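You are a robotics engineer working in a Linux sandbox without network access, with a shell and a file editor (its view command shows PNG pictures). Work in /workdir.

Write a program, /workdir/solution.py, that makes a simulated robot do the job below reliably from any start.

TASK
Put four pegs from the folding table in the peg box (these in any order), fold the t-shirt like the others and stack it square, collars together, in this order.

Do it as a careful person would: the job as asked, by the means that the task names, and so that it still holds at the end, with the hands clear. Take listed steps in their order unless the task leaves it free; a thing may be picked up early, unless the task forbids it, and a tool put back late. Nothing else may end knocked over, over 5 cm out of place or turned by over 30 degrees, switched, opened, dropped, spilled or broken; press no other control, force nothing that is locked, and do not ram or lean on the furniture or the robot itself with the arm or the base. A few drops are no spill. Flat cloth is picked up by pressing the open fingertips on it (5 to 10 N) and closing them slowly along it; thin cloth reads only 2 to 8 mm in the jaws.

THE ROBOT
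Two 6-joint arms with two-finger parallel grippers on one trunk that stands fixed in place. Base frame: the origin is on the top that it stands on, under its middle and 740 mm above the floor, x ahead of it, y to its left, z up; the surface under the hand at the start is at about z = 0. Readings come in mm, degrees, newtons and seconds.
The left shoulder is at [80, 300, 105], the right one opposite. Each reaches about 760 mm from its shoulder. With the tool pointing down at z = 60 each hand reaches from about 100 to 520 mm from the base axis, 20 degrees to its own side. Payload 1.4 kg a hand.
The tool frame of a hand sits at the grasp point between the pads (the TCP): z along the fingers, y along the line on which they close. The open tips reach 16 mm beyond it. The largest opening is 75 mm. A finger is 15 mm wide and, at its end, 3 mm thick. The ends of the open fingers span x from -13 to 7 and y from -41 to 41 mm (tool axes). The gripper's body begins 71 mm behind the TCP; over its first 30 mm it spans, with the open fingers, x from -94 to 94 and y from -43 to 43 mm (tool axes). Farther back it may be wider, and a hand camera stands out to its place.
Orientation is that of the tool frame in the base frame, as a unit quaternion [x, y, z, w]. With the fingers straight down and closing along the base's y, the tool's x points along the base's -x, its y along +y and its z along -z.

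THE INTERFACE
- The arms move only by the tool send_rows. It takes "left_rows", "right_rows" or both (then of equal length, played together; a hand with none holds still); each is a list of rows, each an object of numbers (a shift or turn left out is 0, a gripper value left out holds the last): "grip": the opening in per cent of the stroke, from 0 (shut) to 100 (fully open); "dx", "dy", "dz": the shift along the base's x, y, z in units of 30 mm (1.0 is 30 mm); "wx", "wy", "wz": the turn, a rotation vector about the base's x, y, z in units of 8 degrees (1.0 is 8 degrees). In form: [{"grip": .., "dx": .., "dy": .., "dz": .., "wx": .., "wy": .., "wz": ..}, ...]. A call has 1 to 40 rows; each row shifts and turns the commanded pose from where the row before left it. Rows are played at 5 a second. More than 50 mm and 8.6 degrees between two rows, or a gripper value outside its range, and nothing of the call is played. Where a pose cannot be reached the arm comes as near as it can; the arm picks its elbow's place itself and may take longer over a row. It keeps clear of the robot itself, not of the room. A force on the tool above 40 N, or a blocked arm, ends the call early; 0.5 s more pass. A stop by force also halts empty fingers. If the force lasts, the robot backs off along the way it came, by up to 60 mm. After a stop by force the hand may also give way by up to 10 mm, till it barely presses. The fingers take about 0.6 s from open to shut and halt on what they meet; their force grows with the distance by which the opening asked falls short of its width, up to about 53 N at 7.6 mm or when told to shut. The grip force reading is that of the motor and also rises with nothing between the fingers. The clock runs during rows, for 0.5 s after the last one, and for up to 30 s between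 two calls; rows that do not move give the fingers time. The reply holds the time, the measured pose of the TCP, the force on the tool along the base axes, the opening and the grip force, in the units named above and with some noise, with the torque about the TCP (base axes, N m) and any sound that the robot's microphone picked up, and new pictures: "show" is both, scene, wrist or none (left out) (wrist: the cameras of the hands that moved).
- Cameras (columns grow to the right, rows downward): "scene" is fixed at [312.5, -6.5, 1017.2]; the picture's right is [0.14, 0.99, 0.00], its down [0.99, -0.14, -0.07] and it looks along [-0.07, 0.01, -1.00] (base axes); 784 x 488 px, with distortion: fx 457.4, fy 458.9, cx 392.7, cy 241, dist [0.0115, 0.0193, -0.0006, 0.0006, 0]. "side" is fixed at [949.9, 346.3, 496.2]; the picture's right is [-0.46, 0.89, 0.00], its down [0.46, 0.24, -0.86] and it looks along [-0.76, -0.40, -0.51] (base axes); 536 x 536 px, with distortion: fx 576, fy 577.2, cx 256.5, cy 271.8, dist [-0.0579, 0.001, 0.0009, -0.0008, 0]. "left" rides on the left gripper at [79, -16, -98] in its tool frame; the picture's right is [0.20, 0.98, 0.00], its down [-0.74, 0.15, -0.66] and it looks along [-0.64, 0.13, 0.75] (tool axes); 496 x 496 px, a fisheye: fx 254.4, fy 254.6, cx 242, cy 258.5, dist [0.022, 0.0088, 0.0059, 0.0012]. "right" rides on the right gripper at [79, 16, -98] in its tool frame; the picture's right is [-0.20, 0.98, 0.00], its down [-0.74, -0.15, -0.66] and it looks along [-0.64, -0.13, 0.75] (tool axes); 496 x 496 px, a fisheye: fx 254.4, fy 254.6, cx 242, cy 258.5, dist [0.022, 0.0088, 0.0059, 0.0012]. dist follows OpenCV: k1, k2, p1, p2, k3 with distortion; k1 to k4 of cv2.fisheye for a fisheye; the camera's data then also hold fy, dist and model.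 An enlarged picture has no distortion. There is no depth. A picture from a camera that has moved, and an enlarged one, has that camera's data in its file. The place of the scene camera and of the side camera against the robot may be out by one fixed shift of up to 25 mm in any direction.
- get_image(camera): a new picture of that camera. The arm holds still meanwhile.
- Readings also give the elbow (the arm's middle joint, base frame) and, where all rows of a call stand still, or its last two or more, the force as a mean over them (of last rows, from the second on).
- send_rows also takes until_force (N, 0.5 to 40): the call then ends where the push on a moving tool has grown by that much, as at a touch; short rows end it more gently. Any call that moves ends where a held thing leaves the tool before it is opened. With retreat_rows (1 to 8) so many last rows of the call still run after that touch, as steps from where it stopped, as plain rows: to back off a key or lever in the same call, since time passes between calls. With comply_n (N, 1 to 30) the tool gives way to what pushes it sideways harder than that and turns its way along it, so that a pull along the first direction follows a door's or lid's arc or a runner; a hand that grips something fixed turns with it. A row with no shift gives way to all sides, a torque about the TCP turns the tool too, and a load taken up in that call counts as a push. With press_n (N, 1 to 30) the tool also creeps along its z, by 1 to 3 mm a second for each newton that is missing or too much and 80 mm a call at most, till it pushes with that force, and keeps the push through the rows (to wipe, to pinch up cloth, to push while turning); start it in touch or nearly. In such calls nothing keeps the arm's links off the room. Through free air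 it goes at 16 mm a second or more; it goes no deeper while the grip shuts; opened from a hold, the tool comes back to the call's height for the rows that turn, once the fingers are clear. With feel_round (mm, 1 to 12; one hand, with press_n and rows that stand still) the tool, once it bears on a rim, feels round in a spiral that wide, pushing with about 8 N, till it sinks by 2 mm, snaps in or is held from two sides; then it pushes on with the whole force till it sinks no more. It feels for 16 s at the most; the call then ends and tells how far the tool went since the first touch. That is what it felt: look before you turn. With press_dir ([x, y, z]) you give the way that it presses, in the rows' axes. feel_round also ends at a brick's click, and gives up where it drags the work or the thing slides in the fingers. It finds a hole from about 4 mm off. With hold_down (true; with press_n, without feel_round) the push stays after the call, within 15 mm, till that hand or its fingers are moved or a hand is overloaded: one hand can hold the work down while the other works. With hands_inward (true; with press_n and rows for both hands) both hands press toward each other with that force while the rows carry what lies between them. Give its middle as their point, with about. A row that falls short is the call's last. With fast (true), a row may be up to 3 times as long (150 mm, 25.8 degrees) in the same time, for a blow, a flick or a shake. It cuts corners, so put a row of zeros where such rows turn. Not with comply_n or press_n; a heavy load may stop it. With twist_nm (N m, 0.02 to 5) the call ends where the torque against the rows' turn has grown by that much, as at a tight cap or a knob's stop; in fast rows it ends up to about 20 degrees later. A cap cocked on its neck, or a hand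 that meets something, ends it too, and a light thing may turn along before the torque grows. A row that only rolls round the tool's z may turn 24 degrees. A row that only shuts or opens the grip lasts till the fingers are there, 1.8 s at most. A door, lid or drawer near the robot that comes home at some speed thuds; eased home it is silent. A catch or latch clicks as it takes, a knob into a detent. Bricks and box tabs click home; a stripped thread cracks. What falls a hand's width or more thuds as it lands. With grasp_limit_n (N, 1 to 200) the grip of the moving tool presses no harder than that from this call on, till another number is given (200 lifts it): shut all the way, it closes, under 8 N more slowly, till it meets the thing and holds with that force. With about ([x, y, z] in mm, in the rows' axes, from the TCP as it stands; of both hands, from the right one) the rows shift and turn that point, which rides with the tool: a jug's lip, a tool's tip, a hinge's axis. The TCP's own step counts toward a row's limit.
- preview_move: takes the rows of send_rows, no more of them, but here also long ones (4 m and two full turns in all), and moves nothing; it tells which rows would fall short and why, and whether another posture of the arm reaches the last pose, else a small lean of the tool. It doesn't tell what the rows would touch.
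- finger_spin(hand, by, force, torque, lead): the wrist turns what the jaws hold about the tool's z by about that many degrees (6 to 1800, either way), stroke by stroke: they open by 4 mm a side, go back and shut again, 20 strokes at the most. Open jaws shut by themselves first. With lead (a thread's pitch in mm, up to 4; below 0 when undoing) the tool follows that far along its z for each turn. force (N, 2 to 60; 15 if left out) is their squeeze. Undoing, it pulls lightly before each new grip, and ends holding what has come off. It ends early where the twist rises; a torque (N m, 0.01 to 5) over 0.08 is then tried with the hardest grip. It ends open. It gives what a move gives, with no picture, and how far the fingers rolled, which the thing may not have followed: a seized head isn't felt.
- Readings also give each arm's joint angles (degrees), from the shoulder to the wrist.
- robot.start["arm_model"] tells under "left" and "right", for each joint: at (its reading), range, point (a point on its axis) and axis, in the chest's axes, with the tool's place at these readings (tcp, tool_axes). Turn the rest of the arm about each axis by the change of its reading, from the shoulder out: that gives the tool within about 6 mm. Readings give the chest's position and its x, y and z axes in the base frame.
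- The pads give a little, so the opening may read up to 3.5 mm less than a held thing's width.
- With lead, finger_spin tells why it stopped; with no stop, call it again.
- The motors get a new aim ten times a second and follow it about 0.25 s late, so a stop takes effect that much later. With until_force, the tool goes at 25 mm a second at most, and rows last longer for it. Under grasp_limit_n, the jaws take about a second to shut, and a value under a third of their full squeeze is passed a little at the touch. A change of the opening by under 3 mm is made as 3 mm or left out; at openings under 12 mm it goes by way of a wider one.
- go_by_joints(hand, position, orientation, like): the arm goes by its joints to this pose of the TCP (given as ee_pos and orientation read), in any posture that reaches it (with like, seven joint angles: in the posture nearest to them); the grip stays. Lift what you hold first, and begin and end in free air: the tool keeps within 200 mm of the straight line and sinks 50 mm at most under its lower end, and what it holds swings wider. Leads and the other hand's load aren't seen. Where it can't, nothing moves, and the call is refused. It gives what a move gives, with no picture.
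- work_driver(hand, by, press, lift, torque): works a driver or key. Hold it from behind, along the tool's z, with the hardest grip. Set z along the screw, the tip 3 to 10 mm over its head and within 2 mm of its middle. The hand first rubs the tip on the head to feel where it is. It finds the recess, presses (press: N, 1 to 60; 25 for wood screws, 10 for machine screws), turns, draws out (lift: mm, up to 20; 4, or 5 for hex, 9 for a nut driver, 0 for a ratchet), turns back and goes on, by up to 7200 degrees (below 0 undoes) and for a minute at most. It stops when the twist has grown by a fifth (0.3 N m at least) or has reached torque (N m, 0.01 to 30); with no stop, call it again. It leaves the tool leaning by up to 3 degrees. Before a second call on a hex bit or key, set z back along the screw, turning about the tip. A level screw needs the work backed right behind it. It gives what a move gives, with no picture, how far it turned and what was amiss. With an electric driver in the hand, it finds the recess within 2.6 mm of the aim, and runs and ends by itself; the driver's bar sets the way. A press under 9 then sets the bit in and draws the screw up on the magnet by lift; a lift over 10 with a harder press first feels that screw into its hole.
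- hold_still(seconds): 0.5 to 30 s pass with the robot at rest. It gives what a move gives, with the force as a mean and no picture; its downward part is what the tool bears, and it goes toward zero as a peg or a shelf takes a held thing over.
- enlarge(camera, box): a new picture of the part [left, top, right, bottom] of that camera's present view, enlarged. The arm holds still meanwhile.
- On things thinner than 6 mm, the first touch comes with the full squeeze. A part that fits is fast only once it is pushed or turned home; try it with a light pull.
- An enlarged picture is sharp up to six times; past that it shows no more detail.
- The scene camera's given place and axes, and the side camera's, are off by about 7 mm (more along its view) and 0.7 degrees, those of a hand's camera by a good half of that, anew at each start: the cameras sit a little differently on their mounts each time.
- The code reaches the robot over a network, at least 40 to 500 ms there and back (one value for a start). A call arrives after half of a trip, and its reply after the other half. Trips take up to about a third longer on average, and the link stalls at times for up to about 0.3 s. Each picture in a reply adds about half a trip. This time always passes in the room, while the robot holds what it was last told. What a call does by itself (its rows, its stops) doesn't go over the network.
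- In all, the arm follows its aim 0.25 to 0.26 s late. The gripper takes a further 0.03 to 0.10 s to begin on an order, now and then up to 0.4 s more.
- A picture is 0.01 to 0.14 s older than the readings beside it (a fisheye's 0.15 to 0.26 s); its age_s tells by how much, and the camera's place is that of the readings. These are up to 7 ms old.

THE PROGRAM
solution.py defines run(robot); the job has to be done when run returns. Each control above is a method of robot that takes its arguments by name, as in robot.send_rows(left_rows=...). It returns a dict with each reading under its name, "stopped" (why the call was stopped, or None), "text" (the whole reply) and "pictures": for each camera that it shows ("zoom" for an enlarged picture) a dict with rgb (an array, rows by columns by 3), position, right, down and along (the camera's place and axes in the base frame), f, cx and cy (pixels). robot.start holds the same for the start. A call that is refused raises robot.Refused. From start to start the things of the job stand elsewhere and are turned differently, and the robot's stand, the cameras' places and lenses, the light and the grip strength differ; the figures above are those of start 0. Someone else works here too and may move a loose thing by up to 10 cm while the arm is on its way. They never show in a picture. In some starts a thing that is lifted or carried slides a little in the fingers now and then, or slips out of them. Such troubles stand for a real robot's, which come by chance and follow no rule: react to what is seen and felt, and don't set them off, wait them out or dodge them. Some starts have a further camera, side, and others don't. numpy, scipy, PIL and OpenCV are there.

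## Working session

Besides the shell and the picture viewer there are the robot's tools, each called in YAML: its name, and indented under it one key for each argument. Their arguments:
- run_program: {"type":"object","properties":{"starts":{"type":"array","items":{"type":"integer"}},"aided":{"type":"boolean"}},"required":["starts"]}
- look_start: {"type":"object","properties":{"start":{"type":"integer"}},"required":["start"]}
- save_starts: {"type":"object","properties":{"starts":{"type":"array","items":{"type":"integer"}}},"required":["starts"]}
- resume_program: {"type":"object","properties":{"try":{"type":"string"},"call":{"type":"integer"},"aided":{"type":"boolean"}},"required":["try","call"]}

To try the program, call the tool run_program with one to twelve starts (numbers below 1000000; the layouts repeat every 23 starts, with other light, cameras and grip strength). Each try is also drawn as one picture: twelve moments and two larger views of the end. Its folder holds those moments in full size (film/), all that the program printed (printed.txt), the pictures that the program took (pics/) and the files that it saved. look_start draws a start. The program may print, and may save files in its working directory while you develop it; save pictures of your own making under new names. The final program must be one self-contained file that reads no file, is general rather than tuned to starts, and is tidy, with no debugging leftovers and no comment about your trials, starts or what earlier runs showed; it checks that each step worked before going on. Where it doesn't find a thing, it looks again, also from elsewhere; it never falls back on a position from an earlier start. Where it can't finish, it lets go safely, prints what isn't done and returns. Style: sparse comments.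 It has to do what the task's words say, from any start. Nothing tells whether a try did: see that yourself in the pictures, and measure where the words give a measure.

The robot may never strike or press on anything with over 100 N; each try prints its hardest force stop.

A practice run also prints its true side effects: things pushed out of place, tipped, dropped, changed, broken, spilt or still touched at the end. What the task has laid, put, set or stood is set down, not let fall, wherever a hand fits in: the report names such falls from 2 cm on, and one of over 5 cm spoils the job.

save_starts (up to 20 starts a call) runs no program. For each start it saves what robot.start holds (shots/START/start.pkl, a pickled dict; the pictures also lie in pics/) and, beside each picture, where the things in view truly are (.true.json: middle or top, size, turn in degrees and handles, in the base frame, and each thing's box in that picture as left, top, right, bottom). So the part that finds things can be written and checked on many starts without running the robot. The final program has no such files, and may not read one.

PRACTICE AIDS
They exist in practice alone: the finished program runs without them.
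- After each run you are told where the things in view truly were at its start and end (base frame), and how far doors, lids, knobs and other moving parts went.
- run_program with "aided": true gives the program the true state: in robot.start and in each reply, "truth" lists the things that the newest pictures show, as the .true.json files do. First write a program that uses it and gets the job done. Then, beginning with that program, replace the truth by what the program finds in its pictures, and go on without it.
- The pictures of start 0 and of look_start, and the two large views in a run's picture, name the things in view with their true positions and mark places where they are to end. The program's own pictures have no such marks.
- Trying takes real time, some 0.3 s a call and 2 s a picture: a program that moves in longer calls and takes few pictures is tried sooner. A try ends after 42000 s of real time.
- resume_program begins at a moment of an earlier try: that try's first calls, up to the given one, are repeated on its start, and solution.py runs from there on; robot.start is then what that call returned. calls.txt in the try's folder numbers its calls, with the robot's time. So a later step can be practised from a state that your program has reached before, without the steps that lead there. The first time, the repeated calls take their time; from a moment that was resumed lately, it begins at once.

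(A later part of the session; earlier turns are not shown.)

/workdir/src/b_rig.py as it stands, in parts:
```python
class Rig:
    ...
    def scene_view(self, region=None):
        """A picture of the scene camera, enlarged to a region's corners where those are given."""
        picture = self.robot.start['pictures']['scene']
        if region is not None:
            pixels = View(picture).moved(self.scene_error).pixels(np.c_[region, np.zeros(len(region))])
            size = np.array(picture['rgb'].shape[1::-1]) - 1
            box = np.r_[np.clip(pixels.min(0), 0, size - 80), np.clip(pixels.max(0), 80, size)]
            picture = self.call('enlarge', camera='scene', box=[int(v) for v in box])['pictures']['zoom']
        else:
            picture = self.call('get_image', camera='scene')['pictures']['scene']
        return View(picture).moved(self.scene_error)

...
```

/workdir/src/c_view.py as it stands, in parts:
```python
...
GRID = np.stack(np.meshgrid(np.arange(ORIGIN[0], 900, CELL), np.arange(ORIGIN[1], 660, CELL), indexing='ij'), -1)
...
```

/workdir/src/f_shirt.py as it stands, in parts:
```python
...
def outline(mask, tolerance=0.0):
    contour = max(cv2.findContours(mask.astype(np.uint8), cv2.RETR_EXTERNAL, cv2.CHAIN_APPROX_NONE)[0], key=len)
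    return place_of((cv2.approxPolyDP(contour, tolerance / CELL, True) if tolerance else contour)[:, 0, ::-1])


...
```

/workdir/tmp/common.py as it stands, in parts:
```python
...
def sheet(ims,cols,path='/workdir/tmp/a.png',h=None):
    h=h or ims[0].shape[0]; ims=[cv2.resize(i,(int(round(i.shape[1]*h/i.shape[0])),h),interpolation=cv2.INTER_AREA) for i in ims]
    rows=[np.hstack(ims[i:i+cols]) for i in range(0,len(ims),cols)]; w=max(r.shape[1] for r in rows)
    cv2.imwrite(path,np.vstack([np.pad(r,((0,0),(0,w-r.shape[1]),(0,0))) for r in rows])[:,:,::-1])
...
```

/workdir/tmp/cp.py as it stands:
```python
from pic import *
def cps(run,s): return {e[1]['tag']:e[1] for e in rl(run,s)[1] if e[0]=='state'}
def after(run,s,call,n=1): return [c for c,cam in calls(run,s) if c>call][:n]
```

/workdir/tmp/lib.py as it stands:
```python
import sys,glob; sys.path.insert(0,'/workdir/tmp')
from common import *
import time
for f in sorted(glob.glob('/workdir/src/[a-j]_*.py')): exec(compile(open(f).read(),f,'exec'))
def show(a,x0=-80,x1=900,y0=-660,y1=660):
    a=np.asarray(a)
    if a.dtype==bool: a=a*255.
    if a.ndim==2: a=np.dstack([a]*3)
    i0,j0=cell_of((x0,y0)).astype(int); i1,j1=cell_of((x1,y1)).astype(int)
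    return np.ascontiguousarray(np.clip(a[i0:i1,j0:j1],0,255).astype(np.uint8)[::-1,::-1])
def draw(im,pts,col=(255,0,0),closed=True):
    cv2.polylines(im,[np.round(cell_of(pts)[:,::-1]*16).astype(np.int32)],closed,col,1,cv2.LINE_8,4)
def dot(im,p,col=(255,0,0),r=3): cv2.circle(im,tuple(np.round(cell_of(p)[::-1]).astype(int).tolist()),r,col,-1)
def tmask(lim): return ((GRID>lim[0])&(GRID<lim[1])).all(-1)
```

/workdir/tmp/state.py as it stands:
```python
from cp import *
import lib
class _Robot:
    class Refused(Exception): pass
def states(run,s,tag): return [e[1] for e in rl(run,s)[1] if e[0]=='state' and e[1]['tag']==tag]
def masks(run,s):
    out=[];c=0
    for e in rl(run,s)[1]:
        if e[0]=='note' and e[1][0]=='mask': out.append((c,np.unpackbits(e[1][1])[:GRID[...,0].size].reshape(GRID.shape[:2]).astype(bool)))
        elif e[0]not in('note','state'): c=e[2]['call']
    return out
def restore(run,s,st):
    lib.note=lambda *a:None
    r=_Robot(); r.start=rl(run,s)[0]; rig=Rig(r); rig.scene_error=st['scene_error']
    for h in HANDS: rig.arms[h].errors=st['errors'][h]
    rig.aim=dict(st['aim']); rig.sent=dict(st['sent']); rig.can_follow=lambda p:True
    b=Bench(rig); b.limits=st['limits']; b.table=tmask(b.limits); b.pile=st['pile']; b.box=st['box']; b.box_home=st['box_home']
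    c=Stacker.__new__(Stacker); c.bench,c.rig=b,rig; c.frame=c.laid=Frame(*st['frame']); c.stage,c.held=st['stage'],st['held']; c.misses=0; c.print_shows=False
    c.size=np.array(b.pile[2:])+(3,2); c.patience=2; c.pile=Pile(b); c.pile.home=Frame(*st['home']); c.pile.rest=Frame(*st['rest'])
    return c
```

View /workdir/tmp/a.png

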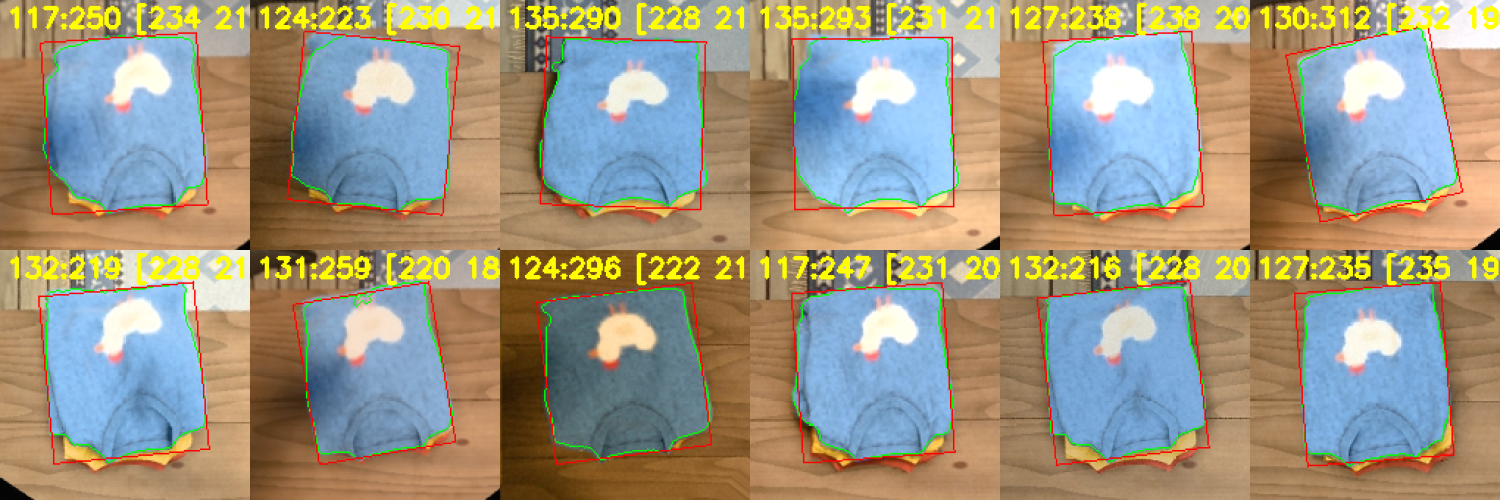

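```bash
cd /workdir; cat > tmp/v22k.py <<'E'
from state import *
import sys,re
run=sys.argv[1]; ims=[]
for s in map(int,sys.argv[2:]):
    L=rl(run,s)[1]; last=None; sc=None
    for e in L:
        if e[0] in('get_image','enlarge') and e[1]['camera']=='scene': sc=e[2]['call']
        if e[0]=='note' and e[1][0]=='mask' and sc and sc!=last:
            last=sc; im=top(run,s,sc,(0,700,-400,400),4,3.2); m=np.unpackbits(e[1][1])[:GRID[...,0].size].reshape(GRID.shape[:2])>0; q=outline(m)
            cv2.polylines(im,[(np.c_[400-q[:,1],700-q[:,0]]/3.2).astype(np.int32)],True,(255,0,0),1); ims.append(im)
        if e[0]=='note' and e[1][0] in('stage','spoilt','SPOILT') and ims: cv2.putText(ims[-1],str(e[1][1])[:26],(4,195+17*(e[1][0]!='stage')),0,.45,(255,255,255),1)
sheet(ims,6)
E
python3 tmp/v22k.py 021 120; grep -n -E "^(stage|spoilt|SPOILT|carry|pinch|lacking|hem|lay|stretch|open|CHECK)" runs/021_start120/log.txt | sed -n '/carry failed/,$p' | grep -v stretch | cut -c1-170
```

```text
386:carry failed time: 457.1
401:SPOILT Spoilt('the cloth slipped or the arm was stopped')
406:stage rough False
409:pinch {'left': [281.8, 138.1, 16.0, 5.6, 0.0, 0.0]}
412:lacking 0 {'left': 0.0} {'left': [1.4, -3.7, 2.5]}
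422:stage line False
426:pinch {'left': [493.6, 247.2, 16.0, -20.9, 0.0, 0.0], 'right': [319.9, -120.4, 16.0, -12.7, 0.0, 0.0]}
429:lacking 0 {'left': 0.47, 'right': 0.0} {'left': [-1.5, -2.9, -1.5], 'right': [2.1, -1.4, 2.3]}
434:lay 412.98 0 435
441:stage diagonal False
442:hem [7.83, [543.0, 24.0], -175.11, 305.11]
446:pinch {'left': [252.0, 203.7, 16.0, 62.4, 0.0, 0.0], 'right': [541.5, -115.7, 17.1, 58.1, 12.7, 20.4]}
449:lacking 0 {'left': 0.0, 'right': 0.0} {'left': [-0.4, -1.1, 4.4], 'right': [4.5, 0.6, 2.1]}
456:lay 459.51 0 435
463:stage sleeves False
464:hem [22.77, [426.0, 59.0], -152.95, 316.64]
467:pinch {'right': [480.4, -77.3, 16.9, 65.2, 5.0, 10.9]}
470:lacking 0 {'right': 0.0} {'right': [2.5, -3.4, 2.1]}
480:stage line False
484:pinch {'left': [263.5, 128.8, 16.0, 17.7, 0.0, 0.0], 'right': [492.2, -249.7, 16.5, 20.7, 5.6, 2.1]}
487:lacking 0 {'left': 0.0, 'right': 0.0} {'left': [4.8, 0.0, 3.5], 'right': [0.8, 2.6, 3.0]}
492:lay 456.29 0 435
499:stage diagonal False
500:hem [3.46, [557.0, -13.0], -180.36, 314.01]
503:pinch {'left': [547.1, 126.0, 16.0, 89.6, 0.0, 0.0], 'right': [541.4, -150.1, 18.0, -90.4, 6.0, -0.0]}
506:lacking 0 {'left': 1.25, 'right': 0.0} {'left': [-2.0, -1.0, -2.2], 'right': [0.6, 6.3, 1.8]}
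509:lacking 1 {'right': 0.0} {'right': [-0.2, 5.2, 2.8]}
512:carry failed time: 617.9
526:spoilt the cloth slipped or the arm was stopped
531:stage rough False
534:pinch {'left': [250.4, -91.0, 16.0, -43.6, 0.0, 0.0]}
537:lacking 0 {'left': 0.0} {'left': [-4.2, 0.5, 3.4]}
547:stage line False
```

View /workdir/tmp/a.png

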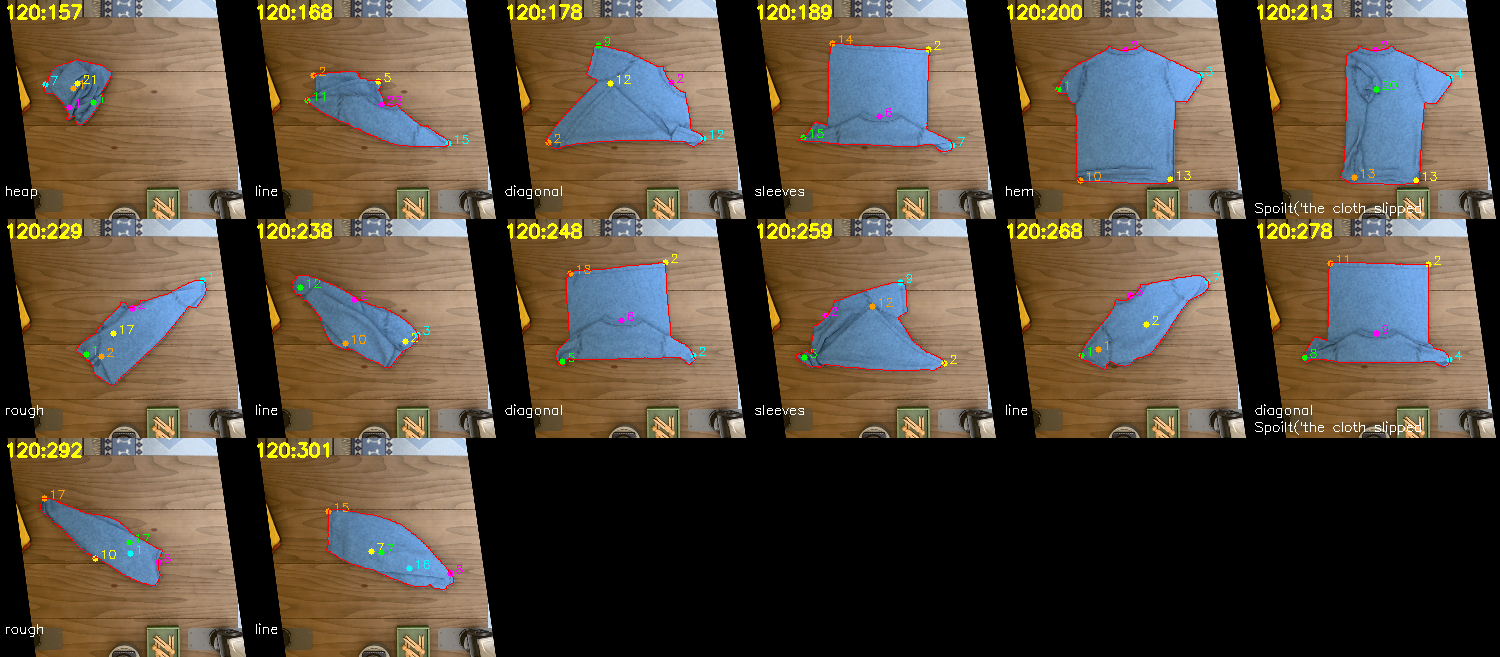

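```bash
cd /workdir && ls && wc -l src/*.py && cat build.sh && cp -r src src_022 && cat src/exp13.py src/devlog.py src/z_run.py
```

```text
__pycache__
build.sh
old
pics
runs
shots
sim
solution.py
src
src_009
src_010
src_011
src_015
src_016
src_017
src_018
src_019
src_021
start0
tmp
   262 src/a_kin.py
   212 src/b_rig.py
   225 src/c_view.py
   152 src/d_things.py
    75 src/devlog.py
   316 src/e_pegs.py
    37 src/exp10.py
    23 src/exp11.py
    12 src/exp12.py
    21 src/exp13.py
    14 src/exp5.py
    51 src/exp6.py
    62 src/exp7.py
    59 src/exp8.py
    33 src/exp9.py
   134 src/f_shirt.py
   359 src/g_cloth.py
   117 src/h_fold.py
   241 src/i_pile.py
   143 src/j_stack.py
    27 src/z_run.py
  2575 total
#!/bin/bash
# usage: build.sh expN  |  build.sh final
cd /workdir
if [ "$1" = final ]; then cat src/[a-j]_*.py src/z_run.py | grep -v '# dev$' > solution.py
else cat src/[a-j]_*.py src/z_run.py src/devlog.py src/$1.py > solution.py; fi
python3 -m py_compile solution.py && wc -l solution.py


_RAMPS={(491,451):46,(424,407):36,(408,436):56,(706,-101):41,(691,-65):51,(460,422):61,(430,443):41,(429,423):51,(442,410):46,(720,-133):56,(681,-71):36,(363,375):61}
def _pick(c):
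    global RAMP
    RAMP=float(_RAMPS[min(_RAMPS,key=lambda p:dist(p,c.bench.pile[0]))]); note('RAMP',RAMP)
_wrap(Cloth,'open_further',before=_limit(125))
_wrap(Stacker,'clear_space',lambda c,r:checkpoint(c,'heap'),_pick)
_wrap(Stacker,'inspect',before=lambda c:checkpoint(c,'final'))
_expect=Folder.expect
def _lenient(self,excess,what):
    if 'square on' in what: return note('expect',what,excess)
    _expect(self,excess,what)
Folder.expect=_lenient
_run=run
def run(robot):
    _T0[0]=time.time(); note('BEGIN',time.strftime('%H:%M:%S',time.gmtime()))
    try: _run(robot); note('END',time.time()-_T0[0])
    except Exception as e:
        import traceback; note(traceback.format_exc()); print(repr(e)[:100])
    finally: dump(robot)


import pickle, time
_LOG = []
_F = []
def _fmt(x):
    if isinstance(x, np.ndarray): return np.round(x, 1).tolist()
    if isinstance(x, (float, np.floating)): return round(float(x), 2)
    if isinstance(x, (list, tuple)): return [_fmt(y) for y in x]
    if isinstance(x, Frame): return _fmt([x.origin, x.head])
    if isinstance(x, dict): return {k: _fmt(y) for k, y in x.items()}
    return x
def note(*a):
    if not _F: _F.append(open('log.txt', 'w'))
    print(*(['mask'] if a[0] == 'mask' else [_fmt(x) for x in a]), file=_F[0], flush=True)
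    if not str(a[0]).startswith('  #'): _LOG.append(('note', tuple(repr(x) if isinstance(x, (Exception, Frame)) else x for x in a), {}))
_call = Rig.call
_N = [0]
def _logged(self, name, **kw):
    t = time.time()
    r = _call(self, name, **kw)
    _N[0] += 1
    notes = [l[:170] for l in r['text'].split('\n') if not l.startswith(('left_', 'right_', 'chest', 'time', 'left joints', 'right joints', 'taken', 'stops so far'))]
    hands = [h for h in HANDS if h + '_rows' in kw and h + '_ee_pos' in r]
    st = ' '.join(f"{h[0]}{np.round(self.pos(h)).astype(int).tolist()} w{r[h+'_width']} F{np.round(r[h+'_ft_force']).astype(int).tolist()}" for h in hands)
    n = len(kw[hands[0] + '_rows']) if hands else kw.get('camera', '')
    note(f"  #{_N[0]} t={r.get('time')} +{time.time()-t:.0f}s {name} {n} {st}", *notes)
    for x in r.get('truth') or []:
        if x['name'] == 'blue t-shirt' and name != 'preview_move' and r.get('pictures'): note('  # shirt', np.array(x['own_corners']).astype(int).tolist(), x['neck'], x['lies_open'])
    _LOG.append((name, kw, dict(r, call=_N[0], errors={h: self.arms[h].errors.copy() for h in HANDS}, scene_error=self.scene_error.copy(), aim={h: self.aim[h].copy() for h in HANDS},
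                 reading={h: self.reading(h) for h in HANDS}, widths={h: self.width(h) for h in HANDS})))
    return r
Rig.call = _logged
def dump(robot):
    for e in _LOG:
        if e[0] in('get_image','enlarge'):
            e[2]['pictures']={k:dict(p,rgb=cv2.imencode('.jpg',np.ascontiguousarray(p['rgb']),[cv2.IMWRITE_JPEG_QUALITY,95,cv2.IMWRITE_JPEG_SAMPLING_FACTOR,cv2.IMWRITE_JPEG_SAMPLING_FACTOR_444])[1].tobytes()) for k,p in e[2]['pictures'].items()}
    L=[(e[0],{},e[2]) if e[0]=='preview_move' else e for e in _LOG]
    with open('log.pkl', 'wb') as f: pickle.dump((robot.start, L), f)

def truth_now():
    T={}
    for e in _LOG[::-1]:
        if e[0] in('get_image','enlarge'):
            for t in e[2].get('truth') or []: T.setdefault(t['name'],t)
            break
    return T
def record(c,tag,p=None,radius=150):
    if p is not None: c.rig.peek(np.array(p,float),radius)
    note('TRUTH',tag,_N[0],[(n[:10],t['centre'],t.get('yaw')) for n,t in truth_now().items() if 'shirt' in n])
def snap(c):
    if 'side' in c.rig.robot.start['pictures']: c.rig.call('get_image',camera='side')
def checkpoint(c,tag):
    B=c.bench; rig=c.rig
    _LOG.append(('state',dict(tag=tag,call=_N[0],errors={h:rig.arms[h].errors for h in HANDS},scene_error=rig.scene_error,homes=rig.homes,limits=B.limits,pile=B.pile,box=B.box,box_home=B.box_home,
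        home=(c.pile.home.origin,c.pile.home.head),rest=(c.pile.rest.origin,c.pile.rest.head),frame=(c.frame.origin,c.frame.head),stage=c.stage,held=c.held,aim=dict(rig.aim),sent=dict(rig.sent)),{}))
    note('CHECKPOINT',tag,_N[0],round(time.time()-_T0[0]))
_T0=[time.time()]
def _wrap(cls,name,after=None,before=None):
    f=getattr(cls,name)
    def g(self,*a,**k):
        if before: before(self)
        r=f(self,*a,**k)
        if after: after(self,r)
        return r
    setattr(cls,name,g)
def _limit(minutes):
    def check(c):
        if time.time()-_T0[0]>minutes*60: raise Failed('time')
    return check
_wrap(Cloth,'spread',lambda c,r:checkpoint(c,'spread'))
_wrap(Folder,'fold_sides',lambda c,r:checkpoint(c,'strip'))
_wrap(Folder,'fold',lambda c,r:(checkpoint(c,'packet'),record(c,'packet')))
_wrap(Stacker,'lay_on_pile',lambda c,r:checkpoint(c,'stacked'),lambda c:checkpoint(c,'slid'))
_wrap(Pile,'locate',lambda P,r:note('TRUTH pile',P.frame,[(n[7],t['centre'],t['yaw']-90) for n,t in truth_now().items() if 'folded' in n]))


def run(robot):
    rig = Rig(robot)
    bench = Bench(rig)
    undone = []

    def attempt(step, what):
        try:
            step()
            return True
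        except (Failed, robot.Refused, *MISREADINGS) as trouble:
            note('FAILED', what, __import__('traceback').format_exc()[-700:])  # dev
            undone.append(f'{what} ({trouble})')
            with contextlib.suppress(robot.Refused):
                rig.put_down()
            return False

    if (attempt(bench.survey, 'pegs and t-shirt') and attempt(bench.stow_pegs, 'pegs and t-shirt')
            and attempt(bench.clear_box, 't-shirt')):
        stacker = Stacker(bench)
        stacked = attempt(stacker.stack, 't-shirt')
        if attempt(stacker.pile.go_home, 'putting the pile back') and stacked:
            attempt(stacker.inspect, 't-shirt')
    attempt(bench.restore_box, 'putting the box back')
    attempt(rig.park, 'moving the hands clear')
    print('Not done: ' + '; '.join(undone) if undone else 'Done.')
```

```bash
cd /workdir && cat src/g_cloth.py
```

```text
JAW = 35.0
SPREAD_WIDE = np.array([(320, 160), (90, 160), (50, 250), (0, 250), (0, -250), (50, -250), (90, -160), (320, -160), (320, 160)], float)
TURNS = (0, 20, -20, 40, -40, 65, -65, 90)


class Spoilt(Exception):
    """A move with the cloth went wrong; the shirt has to be looked at anew."""


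class Missed(Spoilt):
    """The cloth was not taken hold of, and lies as it did."""


def closing_way(w, toward):
    """The level direction in which the jaws close, on the side of a given direction."""
    line = unit(attitude(w)[:2, 1])
    return line * math.copysign(1, line @ toward)


class Cloth:
    """Seeing, pinching and laying the shirt. The stage tells how it was laid last, and held by which points."""

    def __init__(self, bench):
        self.bench, self.rig = bench, bench.rig
        self.frame = self.laid = self.choose_frame(bench.pile)[1]
        self.stage, self.held = 'heap', {}
        self.print_shows = False
        self.misses = 0

    def choose_frame(self, pile):
        """(cost, frame) where the spread shirt lies clear of pile, table edge and trunk, and within reach of both hands."""
        bench, arms = self.bench, self.rig.arms
        room = depth_in(bench.table & ~filled(rectangle(*pile)) & (GRID[..., 0] > 85))
        seen = View(self.rig.robot.start['pictures']['scene']).moved(self.rig.scene_error).plan()[1].astype(np.float32)
        shirt, swept = along(SHIRT, 30), along(np.array([(90, 240), (400, 200), (460, 0), (400, -200), (90, -240)], float), 30)

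        def cost(frame):
            excess = [2 * (20 - sample(room, frame(shirt)).min()), -sample(room, frame(swept)).min()]
            for hand, arm in arms.items():
                side = SIDE[hand]
                across = frame(40, -140 * side)
                pole = abs(arm.base @ way(heading(across - arm.base) + 90))
                excess += [1.5 * (168 - arm.span(frame(5, 146 * side))), 0.4 * (arm.span(across) - 480), 2 * (120 - pole),
                           0.4 * (arm.span(frame(330, -50 * side)) - 540), 0.7 * (arm.span(frame(470, 140 * side)) - 590)]
            unseen = 1 - sample(seen, frame(shirt)).mean()
            return np.sum(np.maximum(excess, 0) ** 2) + 3 * abs(frame.head) + 0.3 * dist(frame.origin, (132, 0)) + 600 * unseen

        frames = [Frame((x, y), head) for x in range(108, 190, 8) for y in range(-90, 61, 10) for head in range(-30, 31, 5)]
        best = min(frames, key=cost)
        note('frame', best.origin, best.head, cost(best))  # dev
        return cost(best), best

    def place(self, shape, holds):
        """The frame near the working frame in which a shape lies clear on the table, and the hands have room at their holds."""
        arms, points = self.rig.arms, np.array([point for _, point in holds], float)
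        off_pile, off_edge = depth_in(~filled(rectangle(*self.bench.pile))), depth_in(self.bench.table & (GRID[..., 0] > 85))

        def cost(frame):
            spans = np.array([arms[hand].span(frame(point)) for hand, point in holds])
            excess = np.r_[2 * (20 - sample(off_pile, frame(shape)).min()), 3 * (55 - sample(off_pile, frame(points))),
                           15 - sample(off_edge, frame(shape)).min(), 1.6 * (32 - sample(off_edge, frame(points))), 2 * (190 - spans), spans - 580]
            return np.sum(np.maximum(excess, 0) ** 2) + 3 * abs(frame.head - self.frame.head) + 0.5 * dist(frame.origin, self.frame.origin)

        shifts = itertools.product(range(-45, 140, 15), range(-140, 61, 20), range(-24, 25, 6))
        best = min((Frame(self.frame(s, u), self.frame.head + turn) for s, u, turn in shifts), key=cost)
        note('place', best, cost(best))  # dev
        return best

    def see(self, z=4.0):
        """The shirt's mask on the table, pieced together from as many pictures as it takes."""
        view = self.bench.look(self.frame([(-30, -300), (-30, 300), (500, 300), (500, -300)]))
        cloth, white, known = np.zeros((3, *GRID.shape[:2]), bool)
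        spots = [np.array(spot, float) for spot in SEARCH_SPOTS]
        for attempt in range(10):
            if view is not None:
                shown, pale, seen = cloth_in(view, self.bench.table, z)
                seen = grown(seen, -4)
                cloth |= shown & seen & ~known
                white |= pale & seen & ~known
                known |= seen
            mask = ndimage.binary_fill_holes(largest(cloth))
            cut = grown(mask, 6) & ~known & self.bench.table
            if mask.sum() > 3000 and (cut.sum() < 15 or attempt > 4):
                self.print_shows = (white & mask).sum() > 100
                note('mask', np.packbits(mask))  # dev
                return mask
            if attempt == 0:
                view = self.rig.scene_view()
            else:
                view = self.rig.peek(GRID[largest(cut)].mean(0) if mask.sum() > 500 and cut.any() else spots.pop(0), 130)
        raise Failed('the t-shirt was not found')

    def footprint(self, mask):
        """A heap's mask less the table that it merely hides from the scene camera."""
        centre = GRID[mask].mean(0)
        behind = heading(centre - self.rig.robot.start['pictures']['scene']['position'][:2])
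        for turn in (0, 100, -100, 180):
            if loose_end(mask)[1] >= 24:
                break
            view = self.rig.peek(centre + 110 * way(behind + turn), 110)
            if view is not None:
                shown, _, seen = cloth_in(view, self.bench.table)
                carved = largest(mask & (grown(shown, 2) | ~grown(seen, -4)))
                mask = ndimage.binary_fill_holes(carved) if carved.sum() > 0.6 * mask.sum() else mask
        return mask

    def pinches(self, hand, p, closing, strictness=0.3, height=None):
        """(cost, waypoint) of the ways to pinch at p, closing as nearly as may be along a heading, best with both fingertips down."""
        height = self.bench.ground(p) if height is None else height
        return [(0.6 * cost + strictness * abs(turn) + 4 * abs(tilt), w - np.r_[15 * attitude(w)[:2, 2], 0, 0, 0, 0])
                for turn, tilt in itertools.product(TURNS, (0, 6, -6, 12, -12))
                for cost, w in self.bench.grips(hand, p, closing + turn, JAW, height, (tilt,))]

    def tip_pinches(self, hand, mask, tip):
        into = inward(mask, tip)
        return self.pinches(hand, tip + (18 + 4 * self.misses) * into, heading(into))

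    def hem_pinches(self, hand, mask, corner, other, across):
        """Pinches for a corner of the hem, closing across the hem or along it."""
        hem = Frame(corner, heading(other - corner))
        side = np.sign(hem.of(GRID[mask])[:, 1].mean())
        s, u = hem.of(outline(mask)).T * [[1], [side]]
        start = s[(u > 8) & (u < 30)].min(initial=10)
        edge = u[np.abs(s - start - 30) < 10].min(initial=10)
        spot = hem(start + 19 + 3 * across, side * (edge + 9 + 4 * (across + self.misses)))
        return self.pinches(hand, spot, hem.head + 90 * across, 0.8)

    def shortlist(self, hand, options, onward):
        """(cost, path, spheres) of a hand's cheapest pinches that differ and that keep the arm clear."""
        arm, kept, attitudes = self.rig.arms[hand], [], []
        for cost, w in sorted(options, key=lambda option: option[0]):
            R = attitude(w)
            if len(kept) < 30 and all(np.sum(R * other) < 1 + 2 * math.cos(math.radians(9)) for other in attitudes):
                attitudes.append(R)
                path = [raised(w, w[2] + 55), w] + onward(hand, w)
                spheres = arm.sweep(path + [raised(path[-1], path[-1][2] + 55)])
                tips, (low, high) = fingertips(w, JAW)[:, :2], self.bench.limits
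                room = min(arm.room(spheres), (tips - low).min(), (high - tips).min(),
                           self.bench.headroom(hand, w, JAW), self.bench.headroom(hand, path[-1], 26))
                kept += [(cost + 3 * max(0, 8 + 4 * self.misses - room), path, spheres)] if room > -3 else []
        return kept

    def choose(self, options, onward=lambda hand, w: []):
        """The paths, from above the pinch on, of the best pinches that the hands can make together; else None."""
        def cost(both):
            gap = gaps_between(both[0][2], both[1][2]).min() if len(both) > 1 else 99
            return sum(option[0] for option in both) + 0.7 * max(0, 32 - gap) + 3 * max(0, 16 - gap) + 6 * max(0, 4 - gap)

        lists = [self.shortlist(hand, found, onward) for hand, found in options.items()]
        ranked, refused = [(cost(both), both) for both in itertools.product(*lists)], []
        for _ in range(min(14, len(ranked))):
            _, both = min(ranked, key=lambda r: r[0] + 12 * sum(option is other for option in r[1] for other in refused))
            ranked = [r for r in ranked if r[1] is not both]
            paths = {hand: option[1] for hand, option in zip(options, both)}
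            note('try', cost(both), [option[0] for option in both])  # dev
            if self.rig.can_follow({h: [p[0], raised(p[1], p[1][2] - 14), *p[1:], raised(p[-1], p[-1][2] + 30)] for h, p in paths.items()}):
                return paths
            refused += both
        return None

    def press_and_close(self, grips, creep, effort):
        rig, jaw = self.rig, JAW + 6 * effort
        depths = {h: np.interp(rig.arms[h].span(w), (180, 400, 600), (6, 11, 17)) * (1 + 0.3 * effort) for h, w in grips.items()}
        if not rig.move({h: [raised(w, w[2] + 24), raised(w, w[2] - depths[h])] for h, w in grips.items()}, [150, 62], opening=jaw):
            return False
        lacking = {h: np.clip(depths[h] - 1 - (rig.pos(h)[2] - rig.aim[h][2]), 0, 8) for h in grips}
        note('lacking', effort, lacking, {h: rig.pos(h) - w[:3] for h, w in grips.items()})  # dev
        rows = {h: [rig.here(h, rig.aim[h][2] - lacking[h] + wiggle, share * creep[h] if creep else (0, 0))
                    for share, wiggle in ((0, -1.2), (0.3, 0), (0.55, -1.2), (0.8, 0), (1, -1.2))] for h in grips}
        return rig.play(rows, {1: 0.77 * jaw, 2: 0.55 * jaw, 3: 12, 4: 0})

    def pinch(self, paths, creep=None):
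        """Presses the open fingertips on the cloth and closes them slowly, shifting by creep meanwhile; an empty hand tries harder."""
        rig = self.rig
        note('pinch', {hand: path[1] for hand, path in paths.items()})  # dev
        rig.park([hand for hand in HANDS if hand not in paths])
        if not rig.travel({hand: path[0] for hand, path in paths.items()}, opening=JAW):
            self.miss('the arms did not get to the cloth')
        for effort in range(3):
            empty = {hand: path[1] for hand, path in paths.items() if not (effort and self.holding([hand]))}
            if not self.press_and_close(empty, creep, effort):
                break
            if self.holding(paths):
                self.stage, self.misses = 'heap', 0
                return
        self.let_go(paths)
        self.miss('a pinch came up empty')

    def miss(self, why):
        self.misses = min(self.misses + 1, 3)
        raise Missed(why)

    def holding(self, hands):
        return all(0.4 < self.rig.width(hand) < 20 for hand in hands)

    def let_go(self, hands, shifts=None, speed=20):
        rig, shifts = self.rig, shifts or dict.fromkeys(hands, (0, 0))
        rig.move({h: [rig.here(h, rig.aim[h][2] + rise, shifts[h]) for rise in (0, 20, 55)] for h in hands},
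                 speed=[speed, 60, 200], opening=[26, None, None])

    def carry(self, paths, speed=230.0, **options):
        """Moves the held cloth; after a slip or a stop one hand lays it out."""
        if self.rig.move(paths, speed, **options) and self.holding(paths):
            return
        note('carry failed', self.rig.last['text'][:200])  # dev
        held = [hand for hand in paths if self.holding([hand])]
        for hand in paths:
            if hand not in held[:1]:
                self.let_go([hand])
                self.rig.park([hand])
        if held:
            self.set_down(held[0])
        raise Spoilt('the cloth slipped or the arm was stopped')

    def set_down(self, hand):
        self.draw_out(hand, hand, 'rough')

    def over(self, hand, p, z, yaw=None):
        az = self.rig.arms[hand].radial(p)
        return waypoint(p, z, az if yaw is None else az + np.clip(yaw - az, -95, 95))

    def draw_out(self, hand, side, stage):
        """Lifts the shirt clear and lays it out long, with the held point toward a side."""
        rig = self.rig
        start, end = np.array([(55, -190), (345, 235)] if hand == side else [(345, -220), (95, 210)]) * (1, SIDE[side])
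        line = rectangle((start + end) / 2, heading(end - start), 320, 130)
        start, end = self.place(along(line[[0, 1, 2, 3, 0]], 40), [(hand, end), (side, end), (OTHER[side], start)])([start, end])
        here = rig.aim[hand]
        rig.move({hand: [raised(here, max(here[2], 130)), self.over(hand, (here[:2] * 3 + start) / 4, max(here[2], 400)),
                         self.over(hand, start, 560)]}, 320)
        if self.holding([hand]):
            rig.move({hand: [self.over(hand, start, 520), self.over(hand, end + 0.06 * (start - end), 50), self.over(hand, end, 24)]},
                     [230, 230, 110])
        if self.holding([hand]):
            self.stage, self.held = stage, {side: end}
        self.let_go([hand])

    def lay_line(self, mask, tip, side, stage='line'):
        options = {hand: self.tip_pinches(hand, mask, tip) for hand in HANDS}
        for hand in sorted(HANDS, key=lambda h: min((cost for cost, _ in options[h]), default=999)):
            paths = self.choose({hand: options[hand]})
            if paths:
                self.pinch(paths)
                return self.draw_out(hand, side, stage)
        self.stage = 'heap'
        raise Spoilt('the tip is out of reach')

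    def lay_pair(self, mask, tips, stage):
        """Hangs the shirt taut from two tips and lays it toward the trunk."""
        rig, frame = self.rig, self.frame
        drop, step, widest, near = (410, 12, 300, 25) if stage == 'hem' else (345, 24, 480, 0)
        across = stage == 'hem' and self.stage != 'hem'
        if stage != 'hem':
            frame = self.place(along(SPREAD_WIDE, 40), [(h, (s, u * SIDE[h])) for h in HANDS for s, u in ((0, 235), (295, 135))])
        turn = wrap(frame.head + 90 - heading(tips['left'] - tips['right']))

        def holding_out(hand, w, gap, s, z):
            return self.over(hand, frame(s, SIDE[hand] * gap / 2), z, w[3] + turn)

        options = {hand: self.hem_pinches(hand, mask, tips[hand], tips[OTHER[hand]], across) if stage == 'hem'
                   else self.tip_pinches(hand, mask, tips[hand]) for hand in HANDS}
        paths = self.choose(options, lambda hand, w: [raised(w, 120), holding_out(hand, w, widest - 10, 290, drop + 60),
                                                      holding_out(hand, w, widest - 10, near + 25, 70)]) or self.choose(options)
        if paths is None:
            side = min(HANDS, key=lambda hand: np.abs(self.frame.of(tips[hand]) - (200, 0)).max())
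            return self.lay_line(mask, tips[side], side)
        middle = GRID[mask].mean(0)
        self.pinch(paths, {h: (JAW / 2 - 2) * closing_way(p[1], middle - p[1][:2]) for h, p in paths.items()} if across else None)
        grips = dict(rig.aim)
        gap, sweep = dist(grips['left'][:2], grips['right'][:2]) - 10, 20 * across

        def both(s, z):
            return {h: holding_out(h, grips[h], gap, s, z) for h in HANDS}

        def fits(s, z):
            spheres = {h: rig.arms[h].sweep(w) for h, w in both(s, z).items()}
            return gaps_between(*spheres.values()).min() > 8 and all(
                rig.arms[h].fitted(w) is not None and rig.arms[h].room(spheres[h]) > 4 for h, w in both(s, z).items())

        self.carry({h: [rig.here(h, 120), both(290, drop + 60)[h]] for h in HANDS}, 300)
        slack = gap - dist(rig.pos('left'), rig.pos('right'))
        while gap + step < widest:
            gap += step
            self.carry(both(290, drop + 60))
            lag = gap - dist(rig.pos('left'), rig.pos('right')) - slack
            note('stretch', gap, lag, slack)  # dev
            if lag > 7:
                gap -= lag
                break
        near = next((s for s in range(near, 120, 5) if fits(s, 22) and fits(s - sweep, 22)), near + 40)
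        far = next((s for s in range(near + drop + 90, 200, -5) if fits(s, drop + 25)), 200)
        note('lay', gap, near, far)  # dev
        stations = (far, drop + 25), (near + 45, 50), (near, 22)
        self.carry({h: [both(*station)[h] for station in stations] for h in HANDS}, [260, 230, 110])
        self.let_go(HANDS, {h: (-sweep, 0 if across else 14 * SIDE[h]) @ frame.axes for h in HANDS}, 34 + sweep / 2)
        self.stage, self.held, self.laid = stage, {h: w[:2] for h, w in both(near, 0).items()}, frame

    def held_tip(self, mask, side, away):
        """The tip of the outline by which the shirt was held on a side."""
        rim = outline(mask)
        offsets = np.linalg.norm(rim - self.held[side], axis=1)
        close = rim[offsets < offsets.min() + 35]
        return close[np.argmax(np.linalg.norm(close - away, axis=1))]

    def open_further(self, mask):
        """One step from a heap by way of a line, the diagonal and the sleeves to a shirt laid by its hem."""
        if self.stage == 'heap':
            mask = self.footprint(mask)
            tip, lobe = loose_end(mask)
            note('lobe', tip, lobe)  # dev
            return self.lay_line(mask, tip, 'right', 'line' if lobe >= 17 else 'rough')
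        if self.stage in ('rough', 'line'):
            side, = self.held
            tip = farthest(mask, self.held[side])
            if self.stage == 'rough':
                return self.lay_line(mask, tip, OTHER[side])
            return self.lay_pair(mask, {side: self.held_tip(mask, side, tip), OTHER[side]: tip}, 'diagonal')
        hem = find_hem(mask, self.laid.head + 180, 9 if self.stage == 'sleeves' else 5)
        if hem:
            lead = (hem[1] - hem[2]) @ self.frame.axes[1]
            swap = self.print_shows if abs(lead) < 130 else lead < 0
            return self.lay_pair(mask, dict(zip(HANDS, hem[:0:-1] if swap else hem[1:])), 'hem')
        rim = outline(mask)
        tip = rim[np.argmax(self.laid.of(rim)[:, 0])]
        side = max(HANDS, key=lambda hand: dist(self.held[hand], tip))
        if self.stage == 'sleeves':
            return self.lay_line(mask, tip, OTHER[side])
        if self.print_shows:
            return self.lay_line(mask, tip, side)
        return self.lay_pair(mask, {side: self.held_tip(mask, side, tip), OTHER[side]: tip}, 'sleeves')

    def spread(self):
        """Opens the shirt out on its front, with the collar away from the trunk. Returns its mask and hem frame."""
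        repeats = 0
        for _ in range(24):
            mask = self.see()
            note('stage', self.stage, self.print_shows)  # dev
            try:
                if self.stage != 'hem':
                    self.open_further(mask)
                    continue
                if not self.print_shows:
                    fit = register(mask, self.frame, body_pattern())
                    note('open', flaws(mask, fit), fit.origin, fit.head)  # dev
                    limits = np.array([18, 12, 16]) + repeats * np.array([3, 15, 12])
                    if (flaws(mask, fit) < limits).all() and dist(fit.origin, self.frame.origin) < 60 and abs(fit.head - self.frame.head) < 25:
                        return mask, fit
                    repeats += 1
                    hem = find_hem(mask, self.frame.head, 12.5)
                    if hem and abs(wrap(hem[0].head - self.frame.head)) < 30 and repeats % 3:
                        self.lay_pair(mask, dict(zip(HANDS, hem[1:])), 'hem')
                        continue
                corner = self.held_tip(mask, 'left' if self.print_shows else 'right', self.frame(200, 0))
                self.lay_line(mask, corner, 'right')
            except Spoilt as trouble:
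                note('spoilt', trouble)  # dev
        raise Failed('the t-shirt could not be spread out')
```

```bash
cd /workdir && cat src/f_shirt.py
```

```text
HALF_SHIRT = np.array([(0, 155), (272, 160), (260, 203), (345, 243), (392, 160), (432, 55), (420, 30), (416, 0)], float)
SHIRT = np.vstack([HALF_SHIRT, HALF_SHIRT[-2::-1] * (1, -1)])
SHIRT_LENGTH = 432.0


class Frame:
    """Coordinates along a heading (s) and to the left of it (u)."""

    def __init__(self, origin, head):
        self.origin, self.head = np.array(origin, float), head
        self.axes = np.array([way(head), way(head + 90)])

    def __call__(self, *su):
        return self.origin + np.squeeze(su) @ self.axes

    def of(self, points):
        return (points - self.origin) @ self.axes.T


def cloth_in(view, table, z=4.0):
    """Where a view shows the shirt, where its white print, and where anything at all."""
    rgb, seen = view.plan(z)
    r, g, b = cv2.split(rgb)
    _, redness, blueness, _ = tints(view, z, table)
    tinged = seen & ((b > 1.2 * r) & (b > 1.05 * g) | (blueness - redness > 1.05) & (blueness > 0.5) & (b > 0.9 * r))
    blue = tinged & table
    if z > PILE_TOP and blue.any():
        blue |= tinged & grown(table, 45) & (b / r > np.median((b / r)[blue]) ** 0.7)
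    blue = grown(grown(blue, -2), 2)
    within = ndimage.binary_fill_holes(grown(grown(blue, 20), -20))
    white = grown(grown(seen & within & ~blue & (r < 1.5 * b) & (g > 1.1 * np.median(g[blue] if blue.any() else g)), -2), 2)
    return blue | white, white, seen


def shirt_mask(view, table, z=4.0):
    return ndimage.binary_fill_holes(largest(cloth_in(view, table, z)[0]))


def outline(mask, tolerance=0.0):
    contour = max(cv2.findContours(mask.astype(np.uint8), cv2.RETR_EXTERNAL, cv2.CHAIN_APPROX_NONE)[0], key=len)
    return place_of((cv2.approxPolyDP(contour, tolerance / CELL, True) if tolerance else contour)[:, 0, ::-1])


def depth_in(mask):
    """Distance from the mask's edge, negative outside."""
    inner, outer = (cv2.distanceTransform(m.astype(np.uint8), cv2.DIST_L2, 5) for m in (mask, ~mask))
    return CELL * np.clip(np.where(mask, inner - 0.5, 0.5 - outer), -999, 999)


def along(corners, step=10.0):
    return np.vstack([np.linspace(a, b, max(2, int(dist(a, b) / step))) for a, b in zip(corners, corners[1:])])


def inward(mask, point):
    points = GRID[mask]
    return unit(points[np.linalg.norm(points - point, axis=1) < 45].mean(0) - point)


def loose_end(mask):
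    """The tip of the lobe that sticks out most from a heap, and by how much it does."""
    rim = outline(largest(grown(grown(mask, -12), 12)))
    beyond = -sample(depth_in(grown(grown(mask, -30), 30)), rim)
    return rim[beyond.argmax()], beyond.max()


def farthest(mask, point):
    rim = outline(mask)
    return rim[np.argmax(np.linalg.norm(rim - point, axis=1))]


def find_hem(mask, head, tolerance):
    """Frame in the middle of the hem, expected to head one way, and the hem's corners; None if no hem shows."""
    depth, found = depth_in(mask), []
    for left, right in itertools.permutations(outline(mask, 6), 2):
        half = dist(left, right) / 2
        hem = Frame((left + right) / 2, heading(left - right) - 90)
        if 120 < half < 170 and sample(depth, hem([(70, 0)] * 2))[0] > 40:
            misfit = sample(depth, hem(along([(110, half), (0, half), (0, -half), (110, -half)])))
            found.append((np.sqrt(np.mean(misfit ** 2)) + 0.12 * abs(half - 153) + 4 * (abs(wrap(hem.head - head)) > 40), hem, left, right))
    best = min(found, key=lambda option: option[0], default=None)
    note('hem', best and (best[0], best[1].origin, best[1].head, dist(*best[2:])))  # dev
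    return best[1:] if best and best[0] < tolerance else None


def register(mask, frame, pattern):
    """The frame moved so that a pattern, given in it, fits the outline."""
    depth = depth_in(mask) - CELL / 2
    fit = optimize.least_squares(lambda x: sample(depth, Frame(frame.origin + x[:2] - 100, frame.head + (x[2] - 100) / 3)(pattern)),
                                 np.full(3, 100.0), diff_step=0.01, loss='soft_l1', f_scale=3).x - 100
    return Frame(frame.origin + fit[:2], frame.head + fit[2] / 3)


def body_pattern():
    """The sides and the neck of the spread shirt."""
    pattern = along(np.vstack([SHIRT[-1:], SHIRT]))
    s, u = pattern.T
    return pattern[(s > 60) & ((s < 250) | (np.abs(u) < 120))]


def flaws(mask, hem):
    """How far the outline misses that of the spread shirt: at the body, at the sleeves and at the hem."""
    half = along(np.array([(45, 0), (45, 155), (250, 160), (385, 135), (432, 55), (416, 0)], float))
    depth, (s, u) = depth_in(mask), hem.of(outline(mask)).T
    body = max(-sample(depth, hem(np.vstack([half, half * (1, -1)]))).min(), -s.min(), s.max() - SHIRT_LENGTH)
    return np.array([body, -sample(depth, hem([(315, 190), (315, -190)])).min(), np.percentile(s[np.abs(u) < 130], 30)])


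def edges(mask, frame, stations):
    """The left and the right edge across a frame at stations along it."""
    s, u = frame.of(GRID[mask]).T
    cuts = [u[np.abs(s - station) < 6] for station in stations]
    return np.array([(cut.max(), cut.min()) if len(cut) else (0, 0) for cut in cuts]).T


class Packet:
    """The rectangle that a folded shirt's outline follows, heading for the fold, and how far anything sticks out of it."""

    def __init__(self, mask, head):
        centre, yaw, _, _ = measure_packet(mask)
        frame = Frame(centre, head + wrap(yaw - head, 90))
        for _ in range(2):
            s, u = frame.of(outline(mask)).T
            fold = (s > s.max() - 35) & (np.abs(u) < 60)
            sides = [(side * u > 0) & (s > s.min() + 45) & (s < s.max() - 20) for side in (1, -1)]
            slants = [-np.polyfit(u[fold], s[fold], 1)[0]] + [np.polyfit(s[side], u[side], 1)[0] for side in sides]
            low = np.array([np.percentile(s[(s < 0) & (np.abs(u) < 70)], 15), np.percentile(u[sides[1]], 35)])
            high = np.array([np.median(s[fold]), np.percentile(u[sides[0]], 65)])
            frame = Frame(frame((low + high) / 2), frame.head + math.degrees(np.mean(slants)))
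        self.frame, self.size = frame, high - low + CELL
        self.bulge = (np.abs(frame.of(outline(mask))) - self.size / 2).max()
        self.fill = (mask & filled(rectangle(frame.origin, frame.head, *self.size))).sum() * CELL ** 2 / self.size.prod()
        note('packet', frame, self.size, self.bulge, self.fill, np.degrees(slants))  # dev
```

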